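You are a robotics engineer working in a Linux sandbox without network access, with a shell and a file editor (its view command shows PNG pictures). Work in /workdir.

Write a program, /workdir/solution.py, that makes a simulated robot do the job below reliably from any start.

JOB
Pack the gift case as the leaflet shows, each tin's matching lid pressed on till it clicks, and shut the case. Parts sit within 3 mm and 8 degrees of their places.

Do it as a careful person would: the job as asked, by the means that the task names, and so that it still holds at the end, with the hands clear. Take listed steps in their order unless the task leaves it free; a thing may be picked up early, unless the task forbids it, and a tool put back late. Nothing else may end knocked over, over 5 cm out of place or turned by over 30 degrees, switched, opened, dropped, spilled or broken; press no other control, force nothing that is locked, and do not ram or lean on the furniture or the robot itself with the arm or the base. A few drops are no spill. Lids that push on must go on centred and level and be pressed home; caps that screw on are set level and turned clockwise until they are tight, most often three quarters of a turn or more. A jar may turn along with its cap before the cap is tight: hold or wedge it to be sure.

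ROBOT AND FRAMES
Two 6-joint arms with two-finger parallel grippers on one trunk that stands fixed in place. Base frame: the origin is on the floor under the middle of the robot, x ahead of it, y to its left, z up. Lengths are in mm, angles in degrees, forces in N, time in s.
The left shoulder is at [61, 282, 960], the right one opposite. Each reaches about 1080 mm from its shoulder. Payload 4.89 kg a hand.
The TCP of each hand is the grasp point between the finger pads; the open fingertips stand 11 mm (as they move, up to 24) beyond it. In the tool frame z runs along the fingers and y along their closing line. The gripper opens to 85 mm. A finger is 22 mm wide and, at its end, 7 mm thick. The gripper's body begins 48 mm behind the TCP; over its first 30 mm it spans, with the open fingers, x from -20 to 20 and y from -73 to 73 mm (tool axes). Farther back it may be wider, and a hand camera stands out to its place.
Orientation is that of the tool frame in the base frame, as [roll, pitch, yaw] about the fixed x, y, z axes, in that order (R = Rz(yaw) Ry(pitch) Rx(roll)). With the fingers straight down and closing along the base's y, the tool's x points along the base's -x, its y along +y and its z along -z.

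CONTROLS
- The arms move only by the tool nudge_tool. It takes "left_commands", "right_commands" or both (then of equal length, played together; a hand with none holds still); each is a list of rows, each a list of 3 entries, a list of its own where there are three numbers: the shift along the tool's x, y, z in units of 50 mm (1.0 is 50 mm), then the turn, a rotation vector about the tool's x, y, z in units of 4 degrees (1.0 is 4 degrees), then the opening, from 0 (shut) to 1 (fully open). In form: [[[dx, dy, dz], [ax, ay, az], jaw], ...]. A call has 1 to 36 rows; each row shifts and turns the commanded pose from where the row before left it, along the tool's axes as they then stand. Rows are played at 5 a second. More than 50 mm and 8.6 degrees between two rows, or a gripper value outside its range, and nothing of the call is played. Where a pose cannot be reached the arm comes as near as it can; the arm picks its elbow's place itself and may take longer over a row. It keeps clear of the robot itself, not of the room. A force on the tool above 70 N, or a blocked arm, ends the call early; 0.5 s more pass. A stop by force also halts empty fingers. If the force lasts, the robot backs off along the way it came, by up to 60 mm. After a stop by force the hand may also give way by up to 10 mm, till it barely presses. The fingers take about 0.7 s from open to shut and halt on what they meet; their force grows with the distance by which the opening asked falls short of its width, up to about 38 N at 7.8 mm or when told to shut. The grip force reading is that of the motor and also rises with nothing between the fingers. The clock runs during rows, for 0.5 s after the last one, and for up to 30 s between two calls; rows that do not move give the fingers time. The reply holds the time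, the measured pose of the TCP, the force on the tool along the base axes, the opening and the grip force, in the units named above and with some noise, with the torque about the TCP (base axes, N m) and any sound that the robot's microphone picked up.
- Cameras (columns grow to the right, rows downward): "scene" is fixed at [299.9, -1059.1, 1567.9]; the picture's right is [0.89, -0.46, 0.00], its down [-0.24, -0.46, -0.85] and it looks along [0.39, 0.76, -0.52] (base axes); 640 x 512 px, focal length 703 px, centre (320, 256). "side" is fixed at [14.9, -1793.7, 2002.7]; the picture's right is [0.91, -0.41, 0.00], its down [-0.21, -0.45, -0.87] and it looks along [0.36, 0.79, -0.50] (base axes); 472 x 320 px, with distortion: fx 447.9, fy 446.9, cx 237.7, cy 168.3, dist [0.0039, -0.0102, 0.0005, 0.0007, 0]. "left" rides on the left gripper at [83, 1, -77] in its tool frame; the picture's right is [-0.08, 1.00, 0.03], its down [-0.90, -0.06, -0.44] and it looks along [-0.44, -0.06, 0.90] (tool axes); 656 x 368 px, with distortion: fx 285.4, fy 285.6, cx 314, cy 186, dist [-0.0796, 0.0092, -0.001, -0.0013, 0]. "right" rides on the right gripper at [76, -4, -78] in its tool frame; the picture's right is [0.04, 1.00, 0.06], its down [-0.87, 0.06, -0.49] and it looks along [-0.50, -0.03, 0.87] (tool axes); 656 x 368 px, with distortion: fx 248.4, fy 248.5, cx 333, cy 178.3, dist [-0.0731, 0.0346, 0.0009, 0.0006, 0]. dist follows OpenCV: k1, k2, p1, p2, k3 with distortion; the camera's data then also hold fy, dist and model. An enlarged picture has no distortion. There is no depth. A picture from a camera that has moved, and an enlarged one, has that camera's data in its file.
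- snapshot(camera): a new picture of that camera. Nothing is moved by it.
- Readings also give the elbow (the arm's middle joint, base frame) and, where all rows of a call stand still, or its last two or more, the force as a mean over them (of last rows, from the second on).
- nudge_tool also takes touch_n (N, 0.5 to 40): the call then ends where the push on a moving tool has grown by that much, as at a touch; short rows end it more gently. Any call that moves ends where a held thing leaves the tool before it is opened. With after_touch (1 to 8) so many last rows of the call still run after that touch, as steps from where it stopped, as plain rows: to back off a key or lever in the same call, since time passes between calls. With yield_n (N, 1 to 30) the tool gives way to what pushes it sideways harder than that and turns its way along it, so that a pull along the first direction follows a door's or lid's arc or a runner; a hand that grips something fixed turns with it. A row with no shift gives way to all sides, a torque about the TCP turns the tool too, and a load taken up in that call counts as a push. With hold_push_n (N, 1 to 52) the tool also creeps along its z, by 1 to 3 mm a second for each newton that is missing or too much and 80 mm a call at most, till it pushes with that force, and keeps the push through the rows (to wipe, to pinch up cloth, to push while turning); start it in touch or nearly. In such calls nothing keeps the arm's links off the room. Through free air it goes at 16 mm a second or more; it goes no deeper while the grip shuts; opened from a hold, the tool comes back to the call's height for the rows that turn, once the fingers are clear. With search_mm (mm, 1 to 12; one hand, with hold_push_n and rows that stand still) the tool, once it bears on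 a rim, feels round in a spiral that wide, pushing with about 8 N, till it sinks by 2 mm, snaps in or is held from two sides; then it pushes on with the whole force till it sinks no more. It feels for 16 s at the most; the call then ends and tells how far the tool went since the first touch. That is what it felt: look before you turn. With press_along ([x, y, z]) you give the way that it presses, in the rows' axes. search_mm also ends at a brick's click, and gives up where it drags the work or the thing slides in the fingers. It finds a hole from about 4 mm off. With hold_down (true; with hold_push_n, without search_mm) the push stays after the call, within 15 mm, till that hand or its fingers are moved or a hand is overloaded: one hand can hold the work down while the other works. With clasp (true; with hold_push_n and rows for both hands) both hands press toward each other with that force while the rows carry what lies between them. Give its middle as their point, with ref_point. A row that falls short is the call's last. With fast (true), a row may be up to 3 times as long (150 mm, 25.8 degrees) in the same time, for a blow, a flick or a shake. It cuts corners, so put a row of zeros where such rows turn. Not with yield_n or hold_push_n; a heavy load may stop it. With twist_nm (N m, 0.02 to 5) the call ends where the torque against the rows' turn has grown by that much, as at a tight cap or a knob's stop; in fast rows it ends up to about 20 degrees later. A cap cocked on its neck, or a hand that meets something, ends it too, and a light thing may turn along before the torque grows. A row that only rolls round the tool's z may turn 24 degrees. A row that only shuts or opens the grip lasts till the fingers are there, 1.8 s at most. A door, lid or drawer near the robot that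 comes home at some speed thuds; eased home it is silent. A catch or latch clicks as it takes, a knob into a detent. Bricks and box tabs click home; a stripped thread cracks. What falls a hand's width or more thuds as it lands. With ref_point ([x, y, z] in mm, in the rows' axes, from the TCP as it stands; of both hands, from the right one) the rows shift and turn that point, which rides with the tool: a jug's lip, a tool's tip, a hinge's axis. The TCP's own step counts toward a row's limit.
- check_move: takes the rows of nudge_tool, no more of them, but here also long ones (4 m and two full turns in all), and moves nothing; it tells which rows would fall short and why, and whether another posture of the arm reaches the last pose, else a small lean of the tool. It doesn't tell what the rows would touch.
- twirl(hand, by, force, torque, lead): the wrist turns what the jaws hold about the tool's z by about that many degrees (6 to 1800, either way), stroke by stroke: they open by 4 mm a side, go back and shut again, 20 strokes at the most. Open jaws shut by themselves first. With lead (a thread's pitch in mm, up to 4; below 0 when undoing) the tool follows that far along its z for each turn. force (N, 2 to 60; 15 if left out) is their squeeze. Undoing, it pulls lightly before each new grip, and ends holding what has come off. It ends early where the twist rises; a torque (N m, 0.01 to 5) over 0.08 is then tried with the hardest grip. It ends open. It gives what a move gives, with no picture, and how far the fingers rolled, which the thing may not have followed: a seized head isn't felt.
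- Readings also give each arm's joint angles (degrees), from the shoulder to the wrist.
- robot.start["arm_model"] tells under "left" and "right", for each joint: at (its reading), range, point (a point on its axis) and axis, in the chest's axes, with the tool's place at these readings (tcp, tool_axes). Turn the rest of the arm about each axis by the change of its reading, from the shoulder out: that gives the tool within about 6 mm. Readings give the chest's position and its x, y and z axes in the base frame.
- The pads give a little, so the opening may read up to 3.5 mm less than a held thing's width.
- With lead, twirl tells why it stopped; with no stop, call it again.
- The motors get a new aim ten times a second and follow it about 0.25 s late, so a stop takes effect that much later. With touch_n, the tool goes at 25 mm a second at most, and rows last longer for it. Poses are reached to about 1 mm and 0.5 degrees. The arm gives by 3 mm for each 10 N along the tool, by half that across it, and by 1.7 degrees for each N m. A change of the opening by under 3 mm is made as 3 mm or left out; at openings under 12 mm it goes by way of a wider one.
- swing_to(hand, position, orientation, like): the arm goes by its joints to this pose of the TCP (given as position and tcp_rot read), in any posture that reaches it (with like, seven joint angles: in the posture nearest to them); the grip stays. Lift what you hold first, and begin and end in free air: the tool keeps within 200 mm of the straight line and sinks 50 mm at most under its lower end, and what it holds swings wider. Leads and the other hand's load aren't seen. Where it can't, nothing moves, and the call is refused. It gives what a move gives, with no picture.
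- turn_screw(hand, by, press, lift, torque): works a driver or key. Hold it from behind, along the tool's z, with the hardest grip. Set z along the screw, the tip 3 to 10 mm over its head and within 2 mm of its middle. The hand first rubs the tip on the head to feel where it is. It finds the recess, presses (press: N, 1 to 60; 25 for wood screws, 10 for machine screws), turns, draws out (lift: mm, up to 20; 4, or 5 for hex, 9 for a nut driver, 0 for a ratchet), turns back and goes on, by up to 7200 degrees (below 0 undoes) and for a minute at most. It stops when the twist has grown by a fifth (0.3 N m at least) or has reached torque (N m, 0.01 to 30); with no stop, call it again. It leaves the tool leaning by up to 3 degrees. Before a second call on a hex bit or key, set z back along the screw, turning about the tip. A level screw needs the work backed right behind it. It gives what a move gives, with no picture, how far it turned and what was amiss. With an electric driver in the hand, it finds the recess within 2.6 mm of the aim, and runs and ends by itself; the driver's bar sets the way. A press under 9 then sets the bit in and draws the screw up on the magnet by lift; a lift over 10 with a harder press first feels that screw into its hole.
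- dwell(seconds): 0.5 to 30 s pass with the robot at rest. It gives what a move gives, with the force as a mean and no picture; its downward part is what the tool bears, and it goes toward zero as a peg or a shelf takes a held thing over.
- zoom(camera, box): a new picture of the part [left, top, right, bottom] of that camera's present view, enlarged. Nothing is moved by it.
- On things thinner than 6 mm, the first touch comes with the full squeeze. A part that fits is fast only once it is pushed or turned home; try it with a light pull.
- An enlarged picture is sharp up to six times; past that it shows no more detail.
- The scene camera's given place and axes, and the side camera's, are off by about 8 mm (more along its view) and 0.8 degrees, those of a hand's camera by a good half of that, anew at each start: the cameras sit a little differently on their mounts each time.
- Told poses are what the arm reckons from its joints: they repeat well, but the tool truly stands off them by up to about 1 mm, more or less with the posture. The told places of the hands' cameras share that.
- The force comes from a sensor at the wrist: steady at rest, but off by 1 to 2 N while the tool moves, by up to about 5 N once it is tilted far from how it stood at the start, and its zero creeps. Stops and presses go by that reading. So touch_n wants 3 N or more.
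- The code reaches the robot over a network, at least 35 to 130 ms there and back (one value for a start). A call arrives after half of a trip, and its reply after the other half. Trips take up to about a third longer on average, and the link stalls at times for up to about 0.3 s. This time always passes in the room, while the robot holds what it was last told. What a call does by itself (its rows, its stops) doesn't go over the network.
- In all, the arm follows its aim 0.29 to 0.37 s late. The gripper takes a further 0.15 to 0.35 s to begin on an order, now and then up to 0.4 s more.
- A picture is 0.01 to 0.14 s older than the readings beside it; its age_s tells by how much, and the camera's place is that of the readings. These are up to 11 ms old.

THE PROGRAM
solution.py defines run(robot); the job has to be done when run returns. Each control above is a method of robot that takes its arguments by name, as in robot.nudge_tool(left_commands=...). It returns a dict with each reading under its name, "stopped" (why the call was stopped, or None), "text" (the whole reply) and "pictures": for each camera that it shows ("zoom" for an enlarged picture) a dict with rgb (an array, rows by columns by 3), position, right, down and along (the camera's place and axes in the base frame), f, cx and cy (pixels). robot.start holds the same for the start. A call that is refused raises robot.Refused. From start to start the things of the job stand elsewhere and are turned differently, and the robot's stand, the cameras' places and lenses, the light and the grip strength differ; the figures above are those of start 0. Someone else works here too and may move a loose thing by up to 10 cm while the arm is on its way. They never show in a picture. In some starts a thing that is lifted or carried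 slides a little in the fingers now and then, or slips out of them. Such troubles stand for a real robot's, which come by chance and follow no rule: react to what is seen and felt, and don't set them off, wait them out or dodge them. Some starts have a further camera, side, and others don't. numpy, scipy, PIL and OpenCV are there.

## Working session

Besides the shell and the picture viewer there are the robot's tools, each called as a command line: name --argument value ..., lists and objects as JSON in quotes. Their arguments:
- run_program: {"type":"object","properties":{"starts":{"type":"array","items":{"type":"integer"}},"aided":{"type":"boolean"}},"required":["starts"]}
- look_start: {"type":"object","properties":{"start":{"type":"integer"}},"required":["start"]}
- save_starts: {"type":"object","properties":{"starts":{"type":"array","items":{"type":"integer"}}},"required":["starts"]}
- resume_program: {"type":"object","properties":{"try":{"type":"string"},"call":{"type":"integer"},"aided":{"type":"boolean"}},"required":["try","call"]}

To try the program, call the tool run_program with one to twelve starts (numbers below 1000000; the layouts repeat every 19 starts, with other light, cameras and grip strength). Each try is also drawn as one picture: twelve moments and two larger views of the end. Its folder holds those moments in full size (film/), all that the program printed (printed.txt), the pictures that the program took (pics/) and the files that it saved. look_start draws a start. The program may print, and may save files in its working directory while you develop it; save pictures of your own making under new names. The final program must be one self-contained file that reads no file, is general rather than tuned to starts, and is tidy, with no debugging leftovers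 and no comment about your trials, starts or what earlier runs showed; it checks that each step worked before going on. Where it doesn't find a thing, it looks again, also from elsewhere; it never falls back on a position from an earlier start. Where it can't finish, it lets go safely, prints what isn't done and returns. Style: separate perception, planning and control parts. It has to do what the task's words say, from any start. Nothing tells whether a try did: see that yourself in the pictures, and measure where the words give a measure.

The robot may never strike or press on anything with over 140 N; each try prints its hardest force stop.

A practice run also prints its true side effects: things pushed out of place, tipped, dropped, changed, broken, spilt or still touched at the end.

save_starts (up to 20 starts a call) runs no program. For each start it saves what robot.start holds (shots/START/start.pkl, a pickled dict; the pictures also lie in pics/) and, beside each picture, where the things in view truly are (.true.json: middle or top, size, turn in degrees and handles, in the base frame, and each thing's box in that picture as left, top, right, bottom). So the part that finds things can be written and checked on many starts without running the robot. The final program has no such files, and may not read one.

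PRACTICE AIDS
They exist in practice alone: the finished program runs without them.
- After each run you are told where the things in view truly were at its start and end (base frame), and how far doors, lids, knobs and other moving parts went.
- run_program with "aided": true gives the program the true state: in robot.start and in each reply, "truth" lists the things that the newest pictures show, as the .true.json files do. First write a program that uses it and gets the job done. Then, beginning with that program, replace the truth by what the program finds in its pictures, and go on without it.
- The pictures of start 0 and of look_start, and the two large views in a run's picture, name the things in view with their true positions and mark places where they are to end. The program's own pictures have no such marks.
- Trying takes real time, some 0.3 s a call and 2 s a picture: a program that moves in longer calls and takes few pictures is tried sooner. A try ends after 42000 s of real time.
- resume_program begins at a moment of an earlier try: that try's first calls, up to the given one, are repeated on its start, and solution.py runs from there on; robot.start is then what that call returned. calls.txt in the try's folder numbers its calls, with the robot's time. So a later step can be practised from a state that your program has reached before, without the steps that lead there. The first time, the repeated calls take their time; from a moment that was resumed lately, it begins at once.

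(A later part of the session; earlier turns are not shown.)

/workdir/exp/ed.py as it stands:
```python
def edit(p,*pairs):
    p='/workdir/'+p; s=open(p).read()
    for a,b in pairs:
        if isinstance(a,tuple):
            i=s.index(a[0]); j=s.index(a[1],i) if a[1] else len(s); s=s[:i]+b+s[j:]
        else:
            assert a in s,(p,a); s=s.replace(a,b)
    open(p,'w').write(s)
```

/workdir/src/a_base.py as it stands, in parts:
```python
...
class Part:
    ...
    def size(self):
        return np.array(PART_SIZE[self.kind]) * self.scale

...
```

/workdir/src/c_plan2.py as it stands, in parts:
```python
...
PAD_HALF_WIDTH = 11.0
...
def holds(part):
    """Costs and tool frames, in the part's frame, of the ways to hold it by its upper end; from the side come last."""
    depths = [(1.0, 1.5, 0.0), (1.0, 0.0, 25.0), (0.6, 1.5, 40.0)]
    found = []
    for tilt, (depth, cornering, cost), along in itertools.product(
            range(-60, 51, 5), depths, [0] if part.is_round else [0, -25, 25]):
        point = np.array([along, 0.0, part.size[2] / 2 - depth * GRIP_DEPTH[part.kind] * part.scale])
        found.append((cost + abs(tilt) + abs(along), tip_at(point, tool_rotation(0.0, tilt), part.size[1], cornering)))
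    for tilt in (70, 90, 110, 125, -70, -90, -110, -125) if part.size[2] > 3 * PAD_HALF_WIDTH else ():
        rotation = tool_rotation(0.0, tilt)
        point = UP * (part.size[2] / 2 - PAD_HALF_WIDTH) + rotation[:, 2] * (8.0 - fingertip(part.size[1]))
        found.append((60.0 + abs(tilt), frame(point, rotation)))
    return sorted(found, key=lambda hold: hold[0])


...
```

```bash
cd /workdir/exp && export OMP_NUM_THREADS=1 OPENBLAS_NUM_THREADS=1 && python - <<'E'
from ed import edit
edit('src/c_plan2.py',
('''(70, 90, 110, 125, -70, -90, -110, -125) * (part.size[2] > 3 * PAD_HALF_WIDTH):''',
 '''(70, 90, 110, 125, -70, -90, -110, -125) if part.size[2] > 3 * PAD_HALF_WIDTH else ():'''))
E
grep -n "def holds" -A14 ../src/c_plan2.py
(timeout 540 python t50.py 3 0 2 4 6 8 10 12 > /tmp/a.txt 2>&1 & timeout 540 python t50.py 3 1 3 5 7 9 13 15 > /tmp/b.txt 2>&1; wait); grep -v "\['pack'\]" /tmp/a.txt; echo; grep -v "\['pack'\]" /tmp/b.txt
```

```text
58:def holds(part):
59-    """Costs and tool frames, in the part's frame, of the ways to hold it by its upper end; from the side come last."""
60-    depths = [(1.0, 1.5, 0.0), (1.0, 0.0, 25.0), (0.6, 1.5, 40.0)]
61-    found = []
62-    for tilt, (depth, cornering, cost), along in itertools.product(
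63-            range(-60, 51, 5), depths, [0] if part.is_round else [0, -25, 25]):
64-        point = np.array([along, 0.0, part.size[2] / 2 - depth * GRIP_DEPTH[part.kind] * part.scale])
65-        found.append((cost + abs(tilt) + abs(along), tip_at(point, tool_rotation(0.0, tilt), part.size[1], cornering)))
66-    for tilt in (70, 90, 110, 125, -70, -90, -110, -125) if part.size[2] > 3 * PAD_HALF_WIDTH else ():
67-        rotation = tool_rotation(0.0, tilt)
68-        point = UP * (part.size[2] / 2 - PAD_HALF_WIDTH) + rotation[:, 2] * (8.0 - fingertip(part.size[1]))
69-        found.append((60.0 + abs(tilt), frame(point, rotation)))
70-    return sorted(found, key=lambda hold: hold[0])
71-
72-
4 red tin [-19.8  39. ] [0.7 0.7] ['relay89', 'relay0', 'pack'] 10s
4 wooden timer [ 81.8 -22.1] [-0.7 -0.7] ['STUCK'] 2s
6 yellow tin [56.  46.9] [0.7 0.7] ['relay89', 'pack'] 2s
6 yellow tin [26.2 55.6] [ 1.  -0.1] ['relay89', 'pack'] 3s
8 white tin [ -8.9 -17.7] [-1.   0.3] ['relay89', 'pack'] 4s
10 steel infuser [55.  -6.3] [0.9 0.5] ['relay89', 'pack'] 5s
10 green tin [-73.9  45.2] [1. 0.] ['STUCK'] 8s
12 green tin [-47.6  65.5] [-0.9  0.4] ['STUCK'] 2s
Counter({'pack': 18, 'STUCK': 3})

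5 blue tin [-86.7  -9.2] [0.3 1. ] ['relay89', 'pack'] 6s
7 white tin [23.5 16.3] [-0.1  1. ] ['relay89', 'pack'] 4s
9 green tin [-51.3  43.9] [ 0.3 -0.9] ['STUCK'] 5s
9 wooden timer [ 85.9 -74.6] [-0.5 -0.9] ['relay89', 'pack'] 2s
13 white tin [17.4  3.6] [-0.8  0.6] ['relay89', 'relay0', 'pack'] 7s
13 red tin [-25.7  51. ] [-0.2  1. ] ['relay89', 'pack'] 2s
15 white tin [36.8 12.9] [0.8 0.5] ['relay0', 'pack'] 2s
15 steel infuser [63.8 -7.9] [ 1.  -0.1] ['relay89', 'pack'] 3s
Counter({'pack': 20, 'STUCK': 1})
```

```bash
cd /workdir/exp && export OMP_NUM_THREADS=1 OPENBLAS_NUM_THREADS=1 && python - <<'E'
from ed import edit
edit('src/c_plan2.py',
('''    """Costs and tool frames, in the part's frame, of the ways to hold it by its upper end; from the side come last."""''',
 '''    """Ways to hold a part by its upper end, a tall one also from the side, best first: costs and tool frames in it."""'''))
E
cd .. && W=200 timeout 570 exp/mk 0 0 1 2 3 4 5 6 7 8 9 10 11 12 13 14 15 16 17 18
```

```text
0 ok 174 1548 33s
1 ok 174 1618 35s
2 ok 176 1649 37s
3 ok 182 1705 38s
4 ok 178 1785 45s
5 ok 183 1749 44s
6 ok 174 1632 34s
7 ok 174 1568 31s
8 ok 176 1601 41s
9 ok 175 1609 32s
10 ok 180 1853 45s
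11 ok 174 1563 29s
12 ok 189 1871 44s
13 ok 188 1915 41s
14 ok 172 1520 29s
15 ok 180 1847 38s
16 ok 190 2095 56s
17 ok 181 1932 39s
18 ok 176 1589 33s
```

```bash
cd /workdir && ./build.sh exp/wrap.py && python exp/lint.py && cat src/b_view.py src/b_view2.py
```

```text
2244 solution.py
unknown ['trouble']
unused ['run']
attr? []
long []
# =============================================================================
# Perception
# =============================================================================

# Colours are judged against the insert's foam, by the logarithms of red and blue over green.
FOAM_TINT = np.float32([0.1, 0.0, -0.02])
# Hue, its spread, and the saturation from which it counts.
HUES = {"red": (-10, 18, 0.12), "wooden": (-57, 14, 0.12), "yellow": (-85, 10, 0.22), "green": (-112, 10, 0.18),
        "sand": (-140, 22, 0.1), "ochre": (-65, 20, 0.18), "blue": (150, 15, 0.12)}
# The saturations and then the lightnesses at which a grey counts not at all and in full.
GREYS = {"white": (0.25, 0.12, 0.0, 0.35), "foil": (0.3, 0.17, -0.3, 0.1), "steel": (0.3, 0.17, 0.55, 0.15)}


def camera_frame(picture):
    axes = np.array([picture["right"], picture["down"], picture["along"]], float).T
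    return frame(picture["position"], Rotation.from_matrix(axes).as_matrix())


def sample(image, pixels, interpolation=cv2.INTER_LINEAR):
    count = pixels.size // 2
    grid = np.zeros((count // 256 + 1, 256, 2), np.float32)
    grid.reshape(-1)[:pixels.size] = pixels.ravel()
    values = cv2.remap(image, grid, None, interpolation).reshape((-1,) + image.shape[2:])
    return values[:count].reshape(pixels.shape[:-1] + image.shape[2:])


def ramp(values, zero, one):
    return np.clip((values - zero) / (one - zero), 0.0, 1.0)


def kept(method):
    """Lets a view keep the images that it has derived last."""
    def fetch(view, key):
        image = view.derived.pop(key) if key in view.derived else method(view, key)
        view.derived = dict([*view.derived.items(), (key, image)][-5:])
        return image

    return fetch


class View:
    """A picture with its camera and its edges.

    mount is the camera's offset from its told place, shared by all its pictures;
    fingers are clouds of points whose hulls block the sight.
    """

    def __init__(self, picture, mount=np.zeros(6), foam=np.ones(3), fingers=()):
        self.rgb = np.asarray(picture["rgb"], np.float32)
        self.told, self.mount, self.foam = camera_frame(picture), mount, foam
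        self.focal = np.float32([picture["f"], picture.get("fy", picture["f"])])
        self.centre = np.float32([picture["cx"], picture["cy"]]) - 0.5
        self.distortion = np.float32(picture.get("dist", np.zeros(5)))
        blocked = np.pad(np.zeros(np.array(self.rgb.shape[:2]) - 2, np.uint8), 1, constant_values=1)
        for cloud in fingers:
            cv2.fillConvexPoly(blocked, cv2.convexHull(self.project(cloud).astype(np.int32)), 1)
        self.open = 1.0 - cv2.dilate(blocked, np.ones((5, 5))).astype(np.float32)

        # Edges are kept as vectors at twice the gradient's angle, so that their sign does not matter.
        tones = cv2.GaussianBlur(self.rgb - 0.5 * self.rgb.mean(2, keepdims=True), (0, 0), 0.7) / 12.0
        gradient = cv2.Scharr(tones, -1, 1, 0) + 1j * cv2.Scharr(tones, -1, 0, 1)
        doubled = np.sum(gradient ** 2, axis=2)
        strength = np.sqrt(np.abs(doubled)) + 1e-6
        self.grain = 2.0 * np.percentile(strength[strength > 0.01], 40) + 1.0
        sharp = cv2.morphologyEx(strength, cv2.MORPH_TOPHAT, np.ones((7, 7))) / self.grain
        self.edges = np.dstack([doubled.real, doubled.imag]) * (self.open * sharp / strength ** 2)[..., None]
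        self.clear_edges = self.edges / np.hypot(1.5, cv2.dilate(sharp, np.ones((5, 5))))[..., None]
        self.derived = {}

    @property
    def pose(self):
        return stepped(self.told, self.mount)

    @property
    def eye(self):
        return self.pose[:3, 3]

    def pixels(self, points):
        """Where points given in the camera's frame lie in the picture."""
        depth = np.maximum(points[..., 2], 1.0)
        x, y = points[..., 0] / depth, points[..., 1] / depth
        k1, k2, p1, p2, k3 = self.distortion
        r2 = np.minimum(x * x + y * y, 3.0)
        gain = 1.0 + r2 * (k1 + r2 * (k2 + r2 * k3)) + 2.0 * (p1 * y + p2 * x)
        return np.stack([x * gain + p2 * r2, y * gain + p1 * r2], -1) * self.focal + self.centre

    def project(self, points):
        return self.pixels(carry(np.linalg.inv(self.pose), points))

    def rays(self, pixels):
        flat = cv2.undistortPoints(((pixels - self.centre) / self.focal)[:, None], np.eye(3), self.distortion)[:, 0]
        return unit(np.column_stack([flat, np.ones(len(flat))])) @ self.pose[:3, :3].T

    def pixels_per_mm(self, point):
        return self.focal[0] / max((point - self.eye) @ self.pose[:3, 2], 50.0)

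    @kept
    def soft_edges(self, blur):
        """Edges spread over some pixels, and as a third channel where the sight is free."""
        spread = cv2.GaussianBlur(self.clear_edges, (0, 0), blur) * np.hypot(1.0, blur / 1.5)
        return np.dstack([spread, self.open]).astype(np.float32)

    def edges_near(self, point, blur):
        """Edges spread over so many millimetres at a point."""
        return self.soft_edges(max(1, round(blur * self.pixels_per_mm(point))))

    @kept
    def likeness(self, colour):
        """For each pixel, from 0 to 1, how much it looks like the colour."""
        tones = np.log((cv2.blur(self.rgb, (2, 2)) + 1.0) / np.float32(self.foam)) + FOAM_TINT
        chroma = tones[..., ::2] - tones[..., 1:2]
        saturation, light = np.hypot(chroma[..., 0], chroma[..., 1]), tones.max(2)
        if colour in GREYS:
            return ramp(saturation, *GREYS[colour][:2]) * ramp(light, *GREYS[colour][2:])
        middle, spread, least = HUES[colour]
        return (np.exp(-0.5 * (wrap(heading_of(chroma) - middle) / spread) ** 2)
                * ramp(saturation, least, 2 * least) * ramp(light, -0.8, -0.4))

    def sees(self, points, solids=()):
        seen = sample(self.open, self.project(points)) > 0.99
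        for solid in solids:
            seen &= ~solid.hides(points, self.eye)
        return seen

    def shown(self, outline, pose, solids):
        return outline[self.sees(carry(pose, outline.mean(1)), solids)]


# An outline is an array of short pieces of edge, each given by its two ends.

def chain(corners, spacing=4.0):
    corners = np.asarray(corners, float)
    lines = [np.linspace(a, b, int(np.linalg.norm(b - a) / spacing) + 2) for a, b in zip(corners, corners[1:])]
    return np.concatenate([np.stack([line[:-1], line[1:]], 1) for line in lines])


def rectangle(size, z, middle=(0.0, 0.0), spacing=8.0):
    corners = np.array([(1, 1), (1, -1), (-1, -1), (-1, 1), (1, 1)]) * np.asarray(size[:2]) / 2 + middle
    return chain(np.column_stack([corners, np.full(5, z)]), spacing)


def ring(radius, z, middle=(0.0, 0.0), count=32):
    angles = (np.arange(count)[:, None] + [-0.05, 0.05]) * 2 * np.pi / count
    return np.stack([radius * np.cos(angles), radius * np.sin(angles), 0.0 * angles], -1) + [*middle, z]


def drum(radius, low, high, eye):
    """The edges of a cylinder that show from the eye."""
    facing = ring(1.0, 0.0).mean(1) @ eye > radius
    pieces = [ring(radius, high)[facing | (eye[2] > high)], ring(radius, low)[facing | (eye[2] < low)]]
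    away = np.hypot(eye[0], eye[1])
    if away > radius:
        for angle in np.arctan2(eye[1], eye[0]) + np.arccos(radius / away) * np.array([-1, 1]):
            x, y = radius * np.cos(angle), radius * np.sin(angle)
            pieces.append(chain([(x, y, low), (x, y, high)], 4.0 * np.linalg.norm(eye) / away))
    return np.concatenate(pieces)


def crossing(ends):
    """Middles, normals and doubled normals of pieces of edge in a picture."""
    along = unit(ends[:, 1] - ends[:, 0])
    x, y = -along[:, 1], along[:, 0]
    return ends.mean(1), np.column_stack([x, y]), np.column_stack([x * x - y * y, 2 * x * y])


def nearest_edges(view, outline, tolerance):
    """For an outline in the camera's frame: the edge found beside each piece, its normal and its weight."""
    middle, normal, doubled = crossing(view.pixels(outline))
    tolerance = np.maximum(tolerance * view.focal[0] / np.maximum(outline[:, 0, 2], 50.0), 1.0)
    offsets = np.arange(-1.0, 1.001, 1 / 24) * 2.5 * tolerance[:, None]
    across = sample(view.edges, middle[:, None] + offsets[..., None] * normal[:, None], cv2.INTER_CUBIC)
    profile = np.maximum(np.einsum("nkc,nc->nk", across, doubled), 0.0)
    before, here, after = profile[:, :-2], profile[:, 1:-1], profile[:, 2:]
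    peaks = here * ((here > before) & (here >= after))
    rows = np.arange(len(outline))
    best = rows, np.argmax(peaks / (peaks + 2.0) * np.exp(-0.5 * (offsets[:, 1:-1] / tolerance[:, None]) ** 2), 1)
    between = 0.5 * (after - before)[best] / np.maximum((2 * here - before - after)[best], 1e-6)
    offset = offsets[:, 1:-1][best] + np.clip(between, -0.5, 0.5) * (offsets[:, 1] - offsets[:, 0])
    weight = peaks[best] ** 2 / (peaks[best] ** 2 + 1.0) / (1.0 + (1.5 * offset / tolerance) ** 2)
    return middle + offset[:, None] * normal, normal / tolerance[:, None], weight


def fit(views, outlines, placements, spread, tolerance, guess=0.0):
    """Find the parameters that lay the outlines on the views' edges.

    placements(parameters) gives the frame of each outline in its view's camera;
    spread tells how far from zero each parameter is expected to be.
    """
    def middles(scaled):
        return np.concatenate([view.pixels(carry(place, outline.mean(1)))
                               for view, outline, place in zip(views, outlines, placements(scaled * spread))])

    scaled = guess / np.maximum(spread, 1e-9)
    for width in [*np.geomspace(tolerance, 0.4, 7), 0.4, 0.4]:
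        found = [nearest_edges(view, carry(place, outline), width)
                 for view, outline, place in zip(views, outlines, placements(scaled * spread))]
        target, normal, weight = (np.concatenate(column) for column in zip(*found))
        now = middles(scaled)
        slopes = np.array([np.sum((middles(scaled + nudge) - now) * normal, 1) / 1e-3
                           for nudge in np.eye(len(scaled)) * 1e-3])
        misses = np.sum((target - now) * normal, 1)
        scaled += np.linalg.solve(slopes * weight @ slopes.T + np.eye(len(scaled)), slopes * weight @ misses - scaled)
    return scaled * spread


def scan(outline_from, poses, shifts, views, blur):
    """How well an outline matches the views at each of the poses after each of the shifts."""
    total, seen = np.zeros((2, len(poses), len(shifts)))
    for view in views:
        to_camera = np.linalg.inv(view.pose)
        edges = view.edges_near(poses[0, :3, 3], blur)
        moves = (shifts @ to_camera[:3, :3].T).astype(np.float32)[:, None]
        for index, place in enumerate(to_camera @ poses):
            outline = carry(place, outline_from(np.linalg.inv(place)[:3, 3]))
            values = sample(edges, view.pixels(moves + outline.mean(1).astype(np.float32)))
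            doubled = crossing(view.pixels(outline))[2]
            total[index] += (values[..., 0] @ doubled[:, 0] + values[..., 1] @ doubled[:, 1]) / len(outline)
            seen[index] += values[..., 2].mean(1)
    return total / (seen + 0.3)


def pad_outline(opening):
    """The edges of both finger pads that a hand's camera sees, in the tool frame."""
    face = [(11, 1.45, 3.3), (11, 6.65, 3.3), (11, 6.65, 37.4), (11, 1.45, 37.4), (11, 1.45, 3.3)]
    rubber = [(8, 0.1, 0), (-11, 0.1, 0), (-11, 0.1, 37)]
    pad = np.concatenate([chain(face, 2.0), chain(rubber, 2.0)]) * [1, 1, -1] + [0, opening / 2, fingertip(opening)]
    return np.concatenate([pad, pad * [1, -1, 1]])


def finger_clouds(opening):
    inner, tip = opening / 2, fingertip(opening)
    pad = [(x, inner + y, tip - z) for x in (-11, 11) for y, z in ((0, 1), (7, 1), (13, 6), (15, 38), (0, 38))]
    link = [(x, y, tip - z) for x in (-20, 20) for y, z in
            ((inner, 39), (inner + 28, 33), (0.6 * inner + 55, 67), (0.3 * inner, 70), (0.8 * inner, 45))]
    return np.array([np.array(cloud) * [1, side, 1] for cloud in (pad, link) for side in (1, -1)])


def case_outline(case, eye, filled=()):
    """The rim and the empty pockets, in the case's frame. Of a wall that faces the eye, the foot shows best."""
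    rim = rectangle(CASE_SIZE - 0.5, 0.0)
    outward = np.trunc(rim.mean(1) / (CASE_SIZE / 2 - 0.5))
    sight = carry(np.linalg.inv(case.pose), eye) / case.scale - rim.mean(1)
    rim[np.sum(sight * outward, 1) > 0.0, :, 2] = -CASE_SIZE[2]
    pieces = {pocket: ring(POCKET_RADIUS, 0.0, pocket, 20) for pocket in POCKETS}
    pieces[TIMER_POCKET] = ring(TIMER_POCKET_RADIUS, 0.0, TIMER_POCKET, 16)
    pieces[SLOT] = rectangle(SLOT_SIZE, 0.0, SLOT)
    empty = [outline for pocket, outline in pieces.items() if pocket not in filled]
    return np.concatenate([rim[rim[:, :, 1].min(1) < rim[:, :, 1].max() - 1.0], *empty]) * case.scale


def lattice(reach, step):
    """Shifts on a grid that reaches so far along x, y and z."""
    axes = [np.arange(-(size // step), size // step + 1) * step for size in reach]
    return np.stack(np.meshgrid(*axes, indexing="ij"), -1).reshape(-1, 3)


def best_of(outline_from, poses, shifts, views, blur):
    scores = np.hstack([scan(outline_from, poses, batch, views, blur)
                        for batch in np.array_split(shifts, len(shifts) // 1000 + 1)])
    pose, shift = np.unravel_index(np.argmax(scores), scores.shape)
    return scores.max(), shifted(poses[pose], shifts[shift])


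def support(views, outlines, pose):
    """The share of the outlines that lies on edges."""
    weights = [nearest_edges(view, carry(np.linalg.inv(view.pose) @ pose, outline), 0.8)[2]
               for view, outline in zip(views, outlines)]
    return np.concatenate(weights).sum() / (sum(map(len, weights)) + 5.0)


def alignment(views, outlines, pose):
    """How far the clear edges under the outlines run along them rather than across."""
    values = []
    for view, outline in zip(views, outlines):
        middle, _, doubled = crossing(view.project(carry(pose, outline)))
        edges = view.edges_near(pose[:3, 3], 0.5)
        values.extend(np.sum(sample(edges, middle)[:, :2] * doubled, 1))
    return max(sum(values), 0.0) / (len(values) + 5.0)


class HandCamera:
    """A camera on a hand. How it sits on its mount is measured from the fingers and the case."""

    def __init__(self, picture, tool):
        self.told = np.linalg.inv(tool) @ camera_frame(picture)
        self.mount, self.foam = np.zeros(6), np.ones(3)
        self.pads = self.pad_view = None

    def view(self, picture, opening):
        tool = camera_frame(picture) @ np.linalg.inv(self.told)
        return View(picture, self.mount, self.foam, carry(tool, finger_clouds(opening)))

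    def find_pads(self, pictures, opening):
        """Find the fingers in the mean of some pictures, where all else is washed out."""
        self.mount[:] = 0.0
        self.pads = pad_outline(opening)
        self.pad_view = View({**pictures[0], "rgb": np.mean([picture["rgb"] for picture in pictures], 0)}, self.mount)
        self.pad_view.told = self.told
        shifts = lattice((21.0, 21.0, 18.0), 1.5) * [1, 1, 2] @ self.told[:3, :3].T
        _, tool = best_of(lambda eye: self.pads, np.eye(4)[None], shifts, [self.pad_view], 0.7)
        self.mount[:3] = -tool[:3, 3] @ self.told[:3, :3]

    def find_foam(self, case, views):
        """Measure the colour that the insert has to this camera."""
        spots = carry(case.pose, np.array([(x, y, 0) for x in (-99, -33, 33, 99) for y in (-38, 25, 87)]) * case.scale)
        colours = [sample(view.rgb, view.project(spots))[view.sees(spots, case.walls())] for view in views]
        self.foam[:] = np.median(np.concatenate(colours), axis=0)


def dark_spots(views, count):
    """The middles of the darkest patches of the work space, which are about as large as the case."""
    grid = grid_over(WORK_SPACE, np.mean(WORK_SPACE[2]), 10.0)
    seen = np.array([view.sees(grid) for view in views])
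    colours = np.array([sample(view.rgb, view.project(grid)) for view in views])
    paleness = colours[..., 1] + 2.0 * np.abs(colours[..., 1] - colours[..., 0])
    paleness = cv2.blur(((paleness * seen).sum(0) + 100.0) / (seen.sum(0) + 0.3), (17, 17))
    for _ in range(count):
        spot = grid[np.unravel_index(np.argmin(paleness), paleness.shape)]
        paleness[np.linalg.norm(grid - spot, axis=-1) < 120.0] = np.inf
        yield spot


def case_guesses(spot, views):
    """Scores and rough places of the empty case near a spot. Its pockets alone would fit in each quarter turn."""
    nominal = case_outline(Case(np.eye(4), 1.0), UP)
    view = max(views, key=lambda view: view.sees(nominal.mean(1) + spot).mean() + unit(view.eye - spot)[2])
    ray = (spot - view.eye) / (spot[2] - view.eye[2])
    middles = [view.eye + ray * (height - view.eye[2]) for height in np.arange(*WORK_SPACE[2], 15.0)]
    for turns in np.split(turned("z", np.arange(0.0, 360.0, 4.0)[:, None]), 6):
        _, pose = best(best_of(lambda eye: nominal[::2], frame(middle, turns), lattice((70, 70, 0), 5.0), [view], 3.0)
                       for middle in middles)
        to_camera = np.linalg.inv(view.pose) @ pose
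        pose = stepped(pose, fit([view], [nominal], lambda step: [stepped(to_camera, step)],
                                 np.array([5.0, 5.0, 15.0, 0.0, 0.0, 3.0]), 4.0))
        cases = [Case(frame(view.eye + (pose[:3, 3] - view.eye) * scale, pose[:3, :3]), scale)
                 for scale in np.arange(0.85, 1.15, 0.01)]
        yield best((scan(lambda eye: nominal * case.scale, case.pose[None], np.zeros((1, 3)), views, 3.0).max(), case)
                   for case in cases)


def find_case(cameras, views):
    """The support and the place of the empty case. The cameras' mounts are fitted along with it."""
    guesses = [guess for spot in dark_spots(views, 3) for guess in case_guesses(spot, views)]
    first_mounts, hits = [camera.mount.copy() for camera in cameras], []
    for _, case in sorted(guesses, key=lambda guess: -guess[0])[:4]:
        hits.append((calibrate(case, cameras, views), case, [camera.mount.copy() for camera in cameras]))
        set_mounts(cameras, first_mounts)
    match, case, mounts = best(hits)
    set_mounts(cameras, mounts)
    return match, case


def set_mounts(cameras, mounts):
    for camera, mount in zip(cameras, mounts):
        camera.mount[:] = mount


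def find_top(case, views):
    """The frame in the middle of the bench's top."""
    outline = rectangle(BENCH_SIZE, 0.0, spacing=40.0)
    pose = frame([*case.pose[:2, 3], case.table])
    for step, count in ((12.0, 36), (2.0, 16)):
        turns = pose @ frame([0, 0, 0], turned("z", np.linspace(-1.0, 1.0, count + 1)[:, None] * step * count / 16))
        _, pose = best_of(lambda eye: outline, turns, lattice((0.7 * count, count, 0.0), 1.0) * step, views, 0.6 * step)
    return pose


def calibrate(case, cameras, views):
    """Fit the case's place and scale together with both mounts. Returns the outline's support."""
    whole = {view: case_outline(case, view.eye) for view in views}
    shown = {view: view.shown(whole[view], case.pose, case.walls()) for view in views}
    views = [view for view in views if len(shown[view]) > len(whole[view]) / 4]
    outlines = [shown[view] for view in views]
    if not views:
        return 0.0

    def placements(step):
        set_mounts(cameras, mounts + step[7:19].reshape(2, 6))
        pose = stepped(case.pose, step) @ np.diag([1.0 + step[6]] * 3 + [1.0])
        places = np.linalg.inv([view.pose for view in views]) @ shifted(pose, step[19:].reshape(-1, 3))
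        return [*places, *(np.linalg.inv(camera.pad_view.pose) for camera in cameras)]

    mounts = np.array([camera.mount for camera in cameras])
    spread = np.array([5, 5, 10, 0, 0, 2, 0.03] + [2, 2, 3, 0.5, 0.5, 0.5] * 2 + [0.2] * 3 * len(views))
    slacks = [best_of(lambda eye: part, case.pose[None], lattice((16, 16, 0), 1.0), [view], 1.5)[1] - case.pose
              for view, part in zip(views, outlines)]
    guess = np.concatenate([np.zeros(19), *(slack[:3, 3] for slack in slacks)])
    step = fit([*views, *(camera.pad_view for camera in cameras)], [*outlines, *(camera.pads for camera in cameras)],
               placements, spread, 2.0, guess)
    placements(step)
    case.pose, case.scale = stepped(case.pose, step), case.scale * (1.0 + step[6])
    return support(views, [part * (1.0 + step[6]) for part in outlines], case.pose)
```

```bash
cd /workdir && cat src/b_view3.py src/b_view4.py src/b_view5.py
```

```text
# The match from which a part counts as still there, as found in a search, and as found beyond doubt.
PRESENT, FOUND = 0.3, 0.36
CERTAIN = {"tin": 0.45, "lid": 0.56, "infuser": 0.45, "timer": 0.42, "scoop": 0.38}
# How far a part's pose may be off along and about the base's axes.
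UNMOVED = (0.7, 0.7, 0.2, 0.0, 0.0, 1.0)
RESTING = (3.0, 3.0, 0.2, 0.0, 0.0, 5.0)
LEVEL = (2.0, 2.0, 2.0, 0.0, 0.0, 5.0)
ANYHOW = (2.0, 2.0, 2.0, 8.0, 8.0, 8.0)
SWELLING = 0.025
# Round parts are drums (radius, low, high) with rings (radius, z) on their ends. Side on, a chamfer adds to them.
DRUMS = {"tin": [(23.0, -21.5, 21.2)], "lid": [(25.5, -6.0, 4.5)], "infuser": [(23.0, -18.0, 21.8)],
         "timer": [(12.0, 20.0, 24.6), (12.0, -24.6, -20.0)]}
SIDE_ON = DRUMS | {"tin": [(23.0, -21.5, 22.7)], "lid": [(25.5, -6.0, 5.6)]}
RINGS = {"tin": [(19.7, 23.0)], "lid": [(20.6, 6.0), (23.4, -6.0)], "infuser": [(22.0, 22.0)], "timer": []}
FINE_SIGHT = 280.0
SCOOP_HALF = [(8.0, -9.0), (16.0, -4.0), (16.0, 9.0), (13.0, 9.0), (13.0, -2.5), (7.0, -6.0)]
SCOOP_PROFILE = np.array(SCOOP_HALF + [(-y, z) for y, z in SCOOP_HALF[::-1]] + SCOOP_HALF[:1])
SCOOP_EDGES = np.concatenate([chain([(-60, y, z), (60, y, z)], 12.0) for y, z in SCOOP_PROFILE[1:]]
                             + [chain([(x, y, z) for y, z in SCOOP_PROFILE], 7.0) for x in (-60, 60)])


def scoop_outline(eye):
    """Those edges of the scoop that none of its faces hides."""
    middle = SCOOP_EDGES.mean(1)[:, None]
    ray = eye - middle
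    corner = (SCOOP_PROFILE[:-1] - middle[..., 1:]) @ [1, -1j]
    face, sight = np.diff(SCOOP_PROFILE, axis=0) @ [1, 1j], ray[..., 1:] @ [1, 1j]
    on_ray, on_face = np.array([(corner * face).imag, (corner * sight).imag]) / ((sight.conj() * face).imag + 1e-9)
    hit = (on_ray > 1e-4) & (on_face > 0) & (on_face < 1) & (np.abs(middle[..., 0] + on_ray * ray[..., 0]) < 60)
    return SCOOP_EDGES[~hit.any(1)]


def end_rings(part, eye):
    """The rings on the end of a round part that faces the eye."""
    return [ring(radius, z) * part.scale for radius, z in RINGS[part.kind] if unit(eye - UP * z)[2] * np.sign(z) > 0.3]


def part_outline(part, eye):
    """The edges of a part that show from the eye, both in the part's frame."""
    if not part.is_round:
        return scoop_outline(eye / part.scale) * part.scale
    rings = end_rings(part, eye)
    drums = SIDE_ON[part.kind] if abs(unit(eye - UP * part.size[2] / 2)[2]) < 0.25 else DRUMS[part.kind]
    pieces = [drum(*shape, eye / part.scale) * part.scale for shape in drums]
    return np.concatenate(pieces + rings * bool(part.kind != "lid" or np.linalg.norm(eye) < FINE_SIGHT))


def part_hull(part):
    """Points all over a part's outside, in its frame."""
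    points = lattice((1.0, 1.0, 1.0), 1.0)
    if part.is_round:
        points[:, :2] = unit(points[:, :2])
    else:
        points = np.concatenate([points * [share, 1.0, 1.0] for share in (0.33, 0.67, 1.0)])
    return np.unique(points, axis=0) * part.size / 2


def part_rotations(part, is_level):
    """The ways in which a part may be turned, level or else askew; of a round one, those with its top not down."""
    if part.is_round:
        rotations = turned("yz", [(lean, heading) for lean in range(0, 91, 15) for heading in
                                  np.linspace(0.0, 360.0, 1 + round(23 * np.sin(np.radians(lean))), endpoint=False)])
    else:
        rotations = turned("xyz", list(itertools.product((0, -50, 50, 180), range(-24, 25, 8), range(0, 180, 6))))
    return rotations[(rotations[:, 2, 2] > 0.999) == is_level]


def part_surface(part):
    """Patches of a part's surface as (points, normals, colour), in the part's frame."""
    radius, top = PART_SIZE[part.kind][1] / 2, PART_SIZE[part.kind][2] / 2
    around = ring(1.0, 0.0, count=12).mean(1)

    def wall(heights, colour, inset=0.0):
        return [((around * (radius - inset) + UP * z) * part.scale, around, colour) for z in heights]

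    def end(side, colour):
        return [((around * radius * 0.6 + UP * side * top) * part.scale, UP * side, colour)]

    if part.kind == "tin":
        return wall((0.0, 13.0, 17.0), part.colour) + end(1, "foil") + end(-1, part.colour)
    if part.kind == "lid":
        return wall((0.0,), part.colour) + end(1, part.colour) + end(-1, part.colour)
    if part.kind == "infuser":
        return wall((0.0,), "foil") + end(1, "steel") + end(-1, "foil")
    if part.kind == "timer":
        return wall((-12.0,), "sand", 9.0) + end(1, "wooden") + end(-1, "wooden")
    spine = np.linspace([-54.0, 0.0, 1.0], [54.0, 0.0, 1.0], 12) * part.scale
    return [(spine, normal, "wooden") for normal in np.roll(around[::3], 1, axis=1)]


def colour_match(part, pose, views, solids):
    """How far the part's surface in sight has the colours that it should have; each colour counts alike."""
    agreeing, total = Counter(), Counter()
    for view, (points, normals, colour) in itertools.product(views, part_surface(part)):
        points = carry(pose, points)
        facing = np.sum(unit(view.eye - points) * (normals @ pose[:3, :3].T), 1)
        weight = np.maximum(facing - 0.15, 0.0) * view.sees(points, solids)
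        agreeing[colour] += weight @ sample(view.likeness(colour), view.project(points))
        total[colour] += weight.sum()
    return np.prod([(agreeing[colour] + 0.2) / (total[colour] + 0.5) for colour in total]) ** (1 / len(total))


def shown_outlines(part, pose, views, solids):
    return [view.shown(part_outline(part, carry(np.linalg.inv(pose), view.eye)), pose, solids) for view in views]


def share_in_sight(part, pose, views, solids):
    return max(view.sees(carry(pose, part_hull(part)), solids).mean() for view in views)


def fit_part(part, pose, views, solids, spread, pivot=None):
    """Refine a part's pose, which may change by spread along and about the pivot's axes. Returns match and pose.

    The outline may swell or shrink a little, since edges that lie close together are easily mixed up.
    """
    pivot = frame(pose[:3, 3]) if pivot is None else pivot
    within = np.linalg.inv(pivot) @ pose
    shifts = lattice(2.0 * np.array(spread[:3]), 1.2) @ pivot[:3, :3].T
    _, pose = best_of(lambda eye: part_outline(part, eye), pose[None], shifts, views, 0.7)
    pivot = pose @ np.linalg.inv(within)
    to_cameras = np.linalg.inv([view.pose for view in views])

    def placed(step):
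        return stepped(pivot, step) @ within @ np.diag([1.0 + step[6], 1.0 + step[6], 1.0, 1.0])

    step = fit(views, shown_outlines(part, pose, views, solids), lambda step: to_cameras @ placed(step),
               np.array([*spread, SWELLING * part.is_round]), 1.2)
    outlines = shown_outlines(part, placed(step), views, solids)
    match = np.sqrt(support(views, outlines, placed(step)) * alignment(views, outlines, placed(step)))
    return match, stepped(pivot, step) @ within


def best(hits):
    return max(hits, key=lambda hit: hit[0], default=(0.0, None))


def promise(part, places, views):
    """For each place, how much of the part's colour and how many edges the views show around it."""
    total, seen = np.zeros((2, len(places)))
    for view in views:
        blur = 0.3 * part.size[1] * view.pixels_per_mm(np.append(view.eye[:2], places[0, 2]))
        edges = np.maximum(np.linalg.norm(view.clear_edges, axis=2) - 0.4, 0.0)
        colour, edges = (cv2.GaussianBlur(image, (0, 0), blur) for image in (view.likeness(part.colour), edges))
        pixels = view.project(places)
        total += sample(colour * edges / (edges + 0.03) * view.open, pixels)
        seen += sample(view.open, pixels)
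    return total / (seen + 0.5)


def square(middle, reach):
    return middle[:2, None] + [-reach, reach]


def grid_over(region, height, step):
    axes = [np.arange(low, high, step) for low, high in region[:2]]
    return np.stack(np.meshgrid(*axes, height, indexing="ij"), -1)[:, :, 0]


class Search:
    """The search for one part among the things whose places are known."""

    def __init__(self, part, bench, colour_weight=1.0):
        self.part, self.bench, self.colour_weight = part, bench, colour_weight
        self.table, self.solids = bench.case.table, bench.screens(part)
        grid = grid_over(bench.region, self.table, 2.0)
        relief = np.max([thing.height_over(grid) for thing in [bench.case, *bench.others(part, True)]], axis=0)
        self.corner, self.relief = grid[0, 0, :2], cv2.erode(relief.astype(np.float32), np.ones((3, 3)))
        self.ruled_out = []

    def heights(self, points):
        """How far above the bench a thing comes to rest at the points."""
        cells = (points[..., :2] - self.corner) / 2.0
        return sample(self.relief, cells[..., ::-1], cv2.INTER_NEAREST)

    def tiles(self, places, views, most=6000):
        """The promising ones of the places in groups, each with the nearest views that show it."""
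        scores = promise(self.part, places, views) * (self.bench.inset(places) > -20.0)
        for pose in self.ruled_out:
            scores[np.linalg.norm(places[:, :2] - pose[:2, 3], axis=1) < 20.0] = 0.0
        likeliest = np.argsort(-scores)[:most]
        places = places[likeliest[scores[likeliest] > 0.15 * scores.max()]]
        for tile in np.unique(places[:, :2] // 50.0, axis=0):
            group = places[np.all(places[:, :2] // 50.0 == tile, axis=1)]
            near = [view for view in views if view.sees(group).mean() > 0.2]
            if near:
                yield group, sorted(near, key=lambda view: np.linalg.norm(view.eye - group.mean(0)))[:4]

    def try_out(self, rotations, places, views):
        """The best rough score and pose among the rotations at the places."""
        score, pose = best_of(lambda eye: part_outline(self.part, eye), frame(places.mean(0), rotations),
                              places - places.mean(0), views, 2.0)
        return score * max(colour_match(self.part, pose @ flip, views, self.solids) for flip in FLIPS), pose, views

    def refine(self, hits, spread):
        """The best match and pose that the rough hits lead to; one that is mostly out of sight counts for less."""
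        refined = []
        for (_, guess, views), flip in itertools.product(sorted(hits, key=lambda hit: -hit[0])[:6], FLIPS):
            match, pose = fit_part(self.part, guess @ flip, views, self.solids, spread)
            match *= ramp(colour_match(self.part, pose, views, self.solids), 0.05, 0.6) ** self.colour_weight
            refined.append((match * ramp(share_in_sight(self.part, pose, views, self.solids), 0.0, 0.55), pose))
        return best(refined)

    def on_bench(self, rest, views, region):
        """The best match and pose for the part resting so on the bench, or the other way up."""
        headings = np.arange(0.0, 1.0 if self.part.is_round and rest[2, 2] > 0.5 else 180.0, 6.0)
        places = grid_over(region, self.table + self.part.half_height(rest), 4.0).reshape(-1, 3)
        foot = ring(0.4 * self.part.size.min(), 0.0, count=6)[:, 0]
        places = places[self.heights(places[:, None] + foot).max(1) < 1.0]
        tiles = self.tiles(places, views, 180000 // len(headings)) if len(places) else []
        return self.refine([self.try_out(turned("z", headings[:, None]) @ rest, *tile) for tile in tiles], RESTING)

    def on_things(self, is_level, views, region):
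        """The best match and pose for the part lying in the case or on other things, level or else askew."""
        part = self.part
        places = grid_over(region, self.table, 4.0 if part.is_round else 6.0).reshape(-1, 3)
        around = self.heights(places[:, None] + lattice((0.5 * part.size.max(),) * 2 + (0.0,), part.size.max() / 6.1))
        places[:, 2] += (around.mean(1) + around.max(1) + part.size[2]) / 2
        places, hits = places[around.max(1) > 1.0], []
        for group, near in self.tiles(places, views) if len(places) else []:
            tries = []
            for rotation in part_rotations(part, is_level):
                points = group[:, None] + part_hull(part) @ rotation.T
                rested = group + UP * (self.table + self.heights(points) - points[..., 2]).max(1)[:, None]
                sunk = rested[:, None] - UP * np.arange(-2.0, 9.0 if part.kind == "lid" else 3.0, 4.0)[:, None]
                tries.append(self.try_out(rotation[None], sunk.reshape(-1, 3), near))
            hits += sorted(tries, key=lambda hit: -hit[0])[:3]
        return self.refine(hits, LEVEL if is_level else ANYHOW)

    def anywhere(self, views, region):
        """The best match and pose for the part, however it lies; the likelier ways count for more."""
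        hits = [self.on_bench(turned("y", lean), views, region) for lean in (0.0, 90.0)]
        hits += [self.on_things(is_level, views, region) for is_level in (True, False)]
        return hits[np.argmax(np.array([match for match, _ in hits]) * [1.0, 1.0, 0.95, 0.85])]


def find_standing(parts, bench, views):
    """Place those of the parts that clearly stand on the bench. Returns the best guesses for all of them.

    Where two are found in one place, the better match keeps it.
    """
    def search(part):
        return Search(part, bench).on_bench(np.eye(3), views, bench.region)

    hits, guesses = {part: search(part) for part in parts}, {}
    for part in sorted(parts, key=lambda part: -hits[part][0]):
        match, pose = hits[part]
        if match and any(other.distance(pose[:3, 3]) < 10.0 for other in bench.others(part)):
            match, pose = search(part)
        if match > FOUND:
            part.pose = pose if pose[2, 2] > 0.0 else pose @ OVERTURN
        guesses[part] = pose
    return guesses


# The leaflet, measured in the millimetres of its picture of the case from above; it counts as thicker than it is.
SHEET_SIZE = np.array([780.0, 590.0, 40.0])
SHEET_MIDDLE = np.array([-240.0, 168.0, 0.0])
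SHEET_FOOT = -122.0
SHEET_LEAN = 55.0
INKS = {"blue": "blue", "yellow": "ochre", "red": "red", "green": "green"}


def blobs(view, colour):
    """The rays to the patches of a colour, and the patches' sizes in pixels."""
    _, _, stats, centres = cv2.connectedComponentsWithStats((view.likeness(colour) > 0.4).astype(np.uint8))
    areas = stats[:, cv2.CC_STAT_AREA]
    compact = (areas > 25) & (areas < 4000) & (areas > 0.5 * stats[:, 2] * stats[:, 3])
    return list(zip(view.rays(centres)[compact], np.sqrt(areas[compact])))


def leaflet_guesses(view, table, colours):
    """Frames, scales and pockets with which patches of the colours would be lids in the leaflet's plan."""
    layouts = np.array(list(itertools.permutations(POCKETS, len(colours))))
    centred = layouts - layouts.mean(1, keepdims=True)
    rotations = turned("xz", [(SHEET_LEAN, yaw) for yaw in range(-150, -29, 3)])
    for patches in itertools.product(*(blobs(view, colour) for colour in colours)):
        rays, sizes = (np.array(column) for column in zip(*patches))
        if sizes.max() > 1.8 * sizes.min() or np.ptp(rays, axis=0).max() * view.focal[0] > 5.0 * sizes.max():
            continue
        local = rays @ rotations
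        flat = local[..., :2] / np.maximum(-local[..., 2:], 0.05)
        spots = (flat - flat.mean(1, keepdims=True))[:, None]
        gain = np.maximum(np.sum(spots * centred, (2, 3)) / np.sum(centred ** 2, (1, 2)), 1e-9)
        misses = np.abs(spots / gain[..., None, None] - centred).max((2, 3))
        for layout in np.flatnonzero(misses.min(0) < 5.0):
            turn = np.argmin(misses[:, layout])
            rotation, size = rotations[turn], gain[turn, layout]
            middle = rotation @ np.append(flat[turn].mean(0) - size * layouts[layout].mean(0), -1.0)
            distance = (table - view.eye[2]) / (middle[2] + rotation[2, 1] * SHEET_FOOT * size)
            yield frame(view.eye + middle * distance, rotation), size * distance, layouts[layout]


def read_leaflet(views, table):
    """The match, and the pocket of each colour together with the sheet, from the plan on the leaflet."""
    scoop = [(x, y) for x in np.arange(-50, 51, 20) + SLOT[0] for y in (SLOT[1] - 7, SLOT[1] + 7)]
    readings = []
    for view in views:
        for pose, scale, layout in leaflet_guesses(view, table, INKS.values()):
            def mean_at(image, spots):
                points = carry(pose, np.pad(spots, ((0, 0), (0, 1))) * scale)
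                return sample(image * view.open, view.project(points)).mean()

            def greyness(pocket):
                return mean_at(view.likeness("foil") * view.rgb[..., 1], ring(10.0, 0.0, pocket)[:, 0, :2])

            pockets = dict(zip(INKS, map(tuple, layout.tolist())))
            pockets["steel"], pockets["white"] = sorted(set(POCKETS) - set(pockets.values()), key=greyness)
            foam = mean_at(view.rgb[..., 1], [(-33.0, 25.0), (33.0, 25.0)]) + 1.0
            steel, white = greyness(pockets["steel"]) + 1.0, greyness(pockets["white"])
            match = (mean_at(view.likeness("ochre"), scoop + [TIMER_POCKET] * 4) * (0.35 < scale < 0.8)
                     * ramp(steel / foam, 1.2, 1.5) * ramp(white / steel, 1.05, 1.2))
            readings.append((match, (pockets, Solid(pose @ frame(SHEET_MIDDLE * scale), SHEET_SIZE * scale))))
    return best(readings)


NECK = np.arange(11.0, 19.5, 1.2)
FAINT = 0.15


def cover_angle(case, views):
    """How far the cover stands open. Where its lower rim would lie on the case's own, only the upper one counts."""
    angles = np.arange(0.0, 135.0, 0.5)
    hinges = np.array([case.hinge(angle) for angle in angles])
    rims = [rectangle(CASE_SIZE, z, (0.0, -CASE_SIZE[1] / 2)) * case.scale for z in (0.0, COVER_DEPTH)]
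    lower, upper = (scan(lambda eye: rim, hinges, np.zeros((1, 3)), views, 1.5)[:, 0] for rim in rims)
    return angles[np.argmax(upper + 0.5 * (lower - upper) * ramp(angles, 5.0, 15.0))]


def packed_outline(case, packed, view, solids):
    """What a view shows of the case and the parts in it, in the case's frame."""
    seated = {part: Solid(case.seat(part), part.size, part.is_round) for part in packed}
    solids = [*solids, *case.walls()]
    pieces = [view.shown(case_outline(case, view.eye, [part.pocket for part in packed]), case.pose,
                         [*solids, *seated.values()])]
    for part, solid in seated.items():
        screens = [*solids, case.body(), *(seated[other] for other in packed if other is not part)]
        outline = shown_outlines(part, solid.pose, [view], screens)[0]
        pieces.append(carry(np.linalg.inv(case.pose) @ solid.pose, outline))
    return np.concatenate(pieces)


def refit_case(bench, views, solids=(), reach=0.0, turn=0.0):
    """The support and the pose of the partly packed case, which may have moved by reach and turn."""
    case, packed = replace(bench.case), [part for part in bench.parts if part.packed]
    local = Case(np.eye(4), case.scale)
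    tops = [carry(local.seat(part), part_outline(part, 1000.0 * UP)) for part in packed]

    def outline_from(eye):
        return np.concatenate([case_outline(local, eye, [part.pocket for part in packed]), *tops])[::2]

    for step in (4.0, 1.0) if reach else ():
        turns = case.pose @ frame([0, 0, 0], turned("z", np.arange(-turn, turn + 0.1, step / 2)[:, None]))
        _, case.pose = best_of(outline_from, turns, lattice((reach, reach, 0.0), step), views, 0.6 * step)
        reach, turn = 5.0, 2.0
    outlines = [packed_outline(case, packed, view, solids) for view in views]
    to_cameras = np.linalg.inv([view.pose for view in views]) @ case.pose
    pose = stepped(case.pose, fit(views, outlines, lambda step: stepped(to_cameras, step),
                                  np.array([0.5, 0.5, 0.1, 0.0, 0.0, 0.1]), 1.0))
    return support(views, outlines, pose), pose


def measure_hold(part, tool, hold, view, is_knocked):
    """The match and the hold of a part that may have slid and turned between the pads; if knocked, also aside."""
    yaw, _, slope = tool_angles(tool)
    pinch = frame(carry(tool, [0.0, 0.0, fingertip(part.size[1]) - 7.0]), tool_rotation(yaw, 0.0, slope))
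    spread = (0.8 if is_knocked else 0.12, 0.3, 7.5, 0.2, 6.0, 0.2)
    hits = []
    for pitch, likelihood in ((0.0, 1.0), (-10.0, 0.87), (10.0, 0.87)):
        guess = pinch @ frame([0, 0, 0], turned("y", pitch)) @ np.linalg.inv(pinch) @ tool @ np.linalg.inv(hold)
        match, pose = fit_part(part, guess, [view], [], spread, pinch)
        hits.append((match * likelihood, np.linalg.inv(pose) @ tool))
    return best(hits)


def neck_pattern(part, pose, views, solids):
    """The share of the neck that shows a fine pattern. Print and holes are only on the wall below it."""
    around = ring(1.0, 0.0, count=120)[:, 0]
    points = carry(pose, around * part.size[0] / 2 + UP * NECK[:, None, None] * part.scale)
    patterned, total = 2.0, 200.0
    for view in views:
        facing = np.sum(unit(view.eye - points) * (around @ pose[:3, :3].T), -1) > 0.25
        shown = (view.sees(points, solids) & facing).all(0)[1:]
        tones = sample(cv2.blur(view.rgb.mean(2), (2, 2)), view.project(points))
        specks = np.abs(np.diff(np.diff(tones, axis=0), axis=1))[:, shown] > 2.2 * view.grain
        patterned, total = patterned + specks.sum(), total + specks.size
    return patterned / total


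def right_way_up(part, pose, views, solids):
    """The pose or its overturned twin, whichever the rings, colours and patterns in close views speak for."""
    def evidence(pose):
        total = 0.0
        for view in views if part.kind != "infuser" else []:
            for marks in end_rings(part, carry(np.linalg.inv(pose), view.eye)):
                marks = view.shown(marks, pose, solids)
                total += (alignment([view], [marks], pose) - FAINT) * len(marks) / 50.0
        if part.colour not in ("white", "steel"):
            total += colour_match(part, pose, views, solids)
        if part.kind in ("tin", "infuser"):
            total -= 0.3 * np.log(neck_pattern(part, pose, views, solids))
        return total

    return max(pose @ FLIPS, key=evidence) if part.is_round else pose
```

run_program --starts '[110,105,108,100,107,111,112,94]'

```text
start 110: the simulator could not run this start; take another

start 105: the simulator could not run this start; take another

start 108: the simulator could not run this start; take another

start 100: the simulator could not run this start; take another

start 107: the simulator could not run this start; take another

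start 111: the simulator could not run this start; take another

start 112: the simulator could not run this start; take another

start 94: the simulator could not run this start; take another
```

```bash
cd /workdir; free -m; df -h /workdir /tmp | cat; ps aux --sort=-%mem | head -5; ls runs | tail -10; du -sh runs
```

```text
               total        used        free      shared  buff/cache   available
Mem:            3984         362        3540          13         319        3622
Swap:              0           0           0
Filesystem      Size  Used Avail Use% Mounted on
/dev/vda        252G  4.8G   77G   6% /
/dev/vda        252G  4.8G   77G   6% /
USER       PID %CPU %MEM    VSZ   RSS TTY      STAT START   TIME COMMAND
root         1  0.3  0.3  67396 15008 ?        S<Ll 02:27   3:37 /process_api --firecracker-init --addr 0.0.0.0:2024 --max-ws-buffer-size 32768 --block-local-connections --log-vsock-port 5002 --control-vsock-port 5001 --listen-vsock-port 2024 --tcp-readiness-only --auth-required
agent    21732  0.0  0.1   7112  4212 ?        R    21:06   0:00 ps aux --sort=-%mem
agent      449  0.0  0.0   5956  3484 ?        Ss   02:27   0:00 bash /dev/fd/3
027_start75
027_start76
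028_start80
028_start81
028_start86
028_start88
028_start89
028_start91
028_start92
028_start93
3.3G	runs
```

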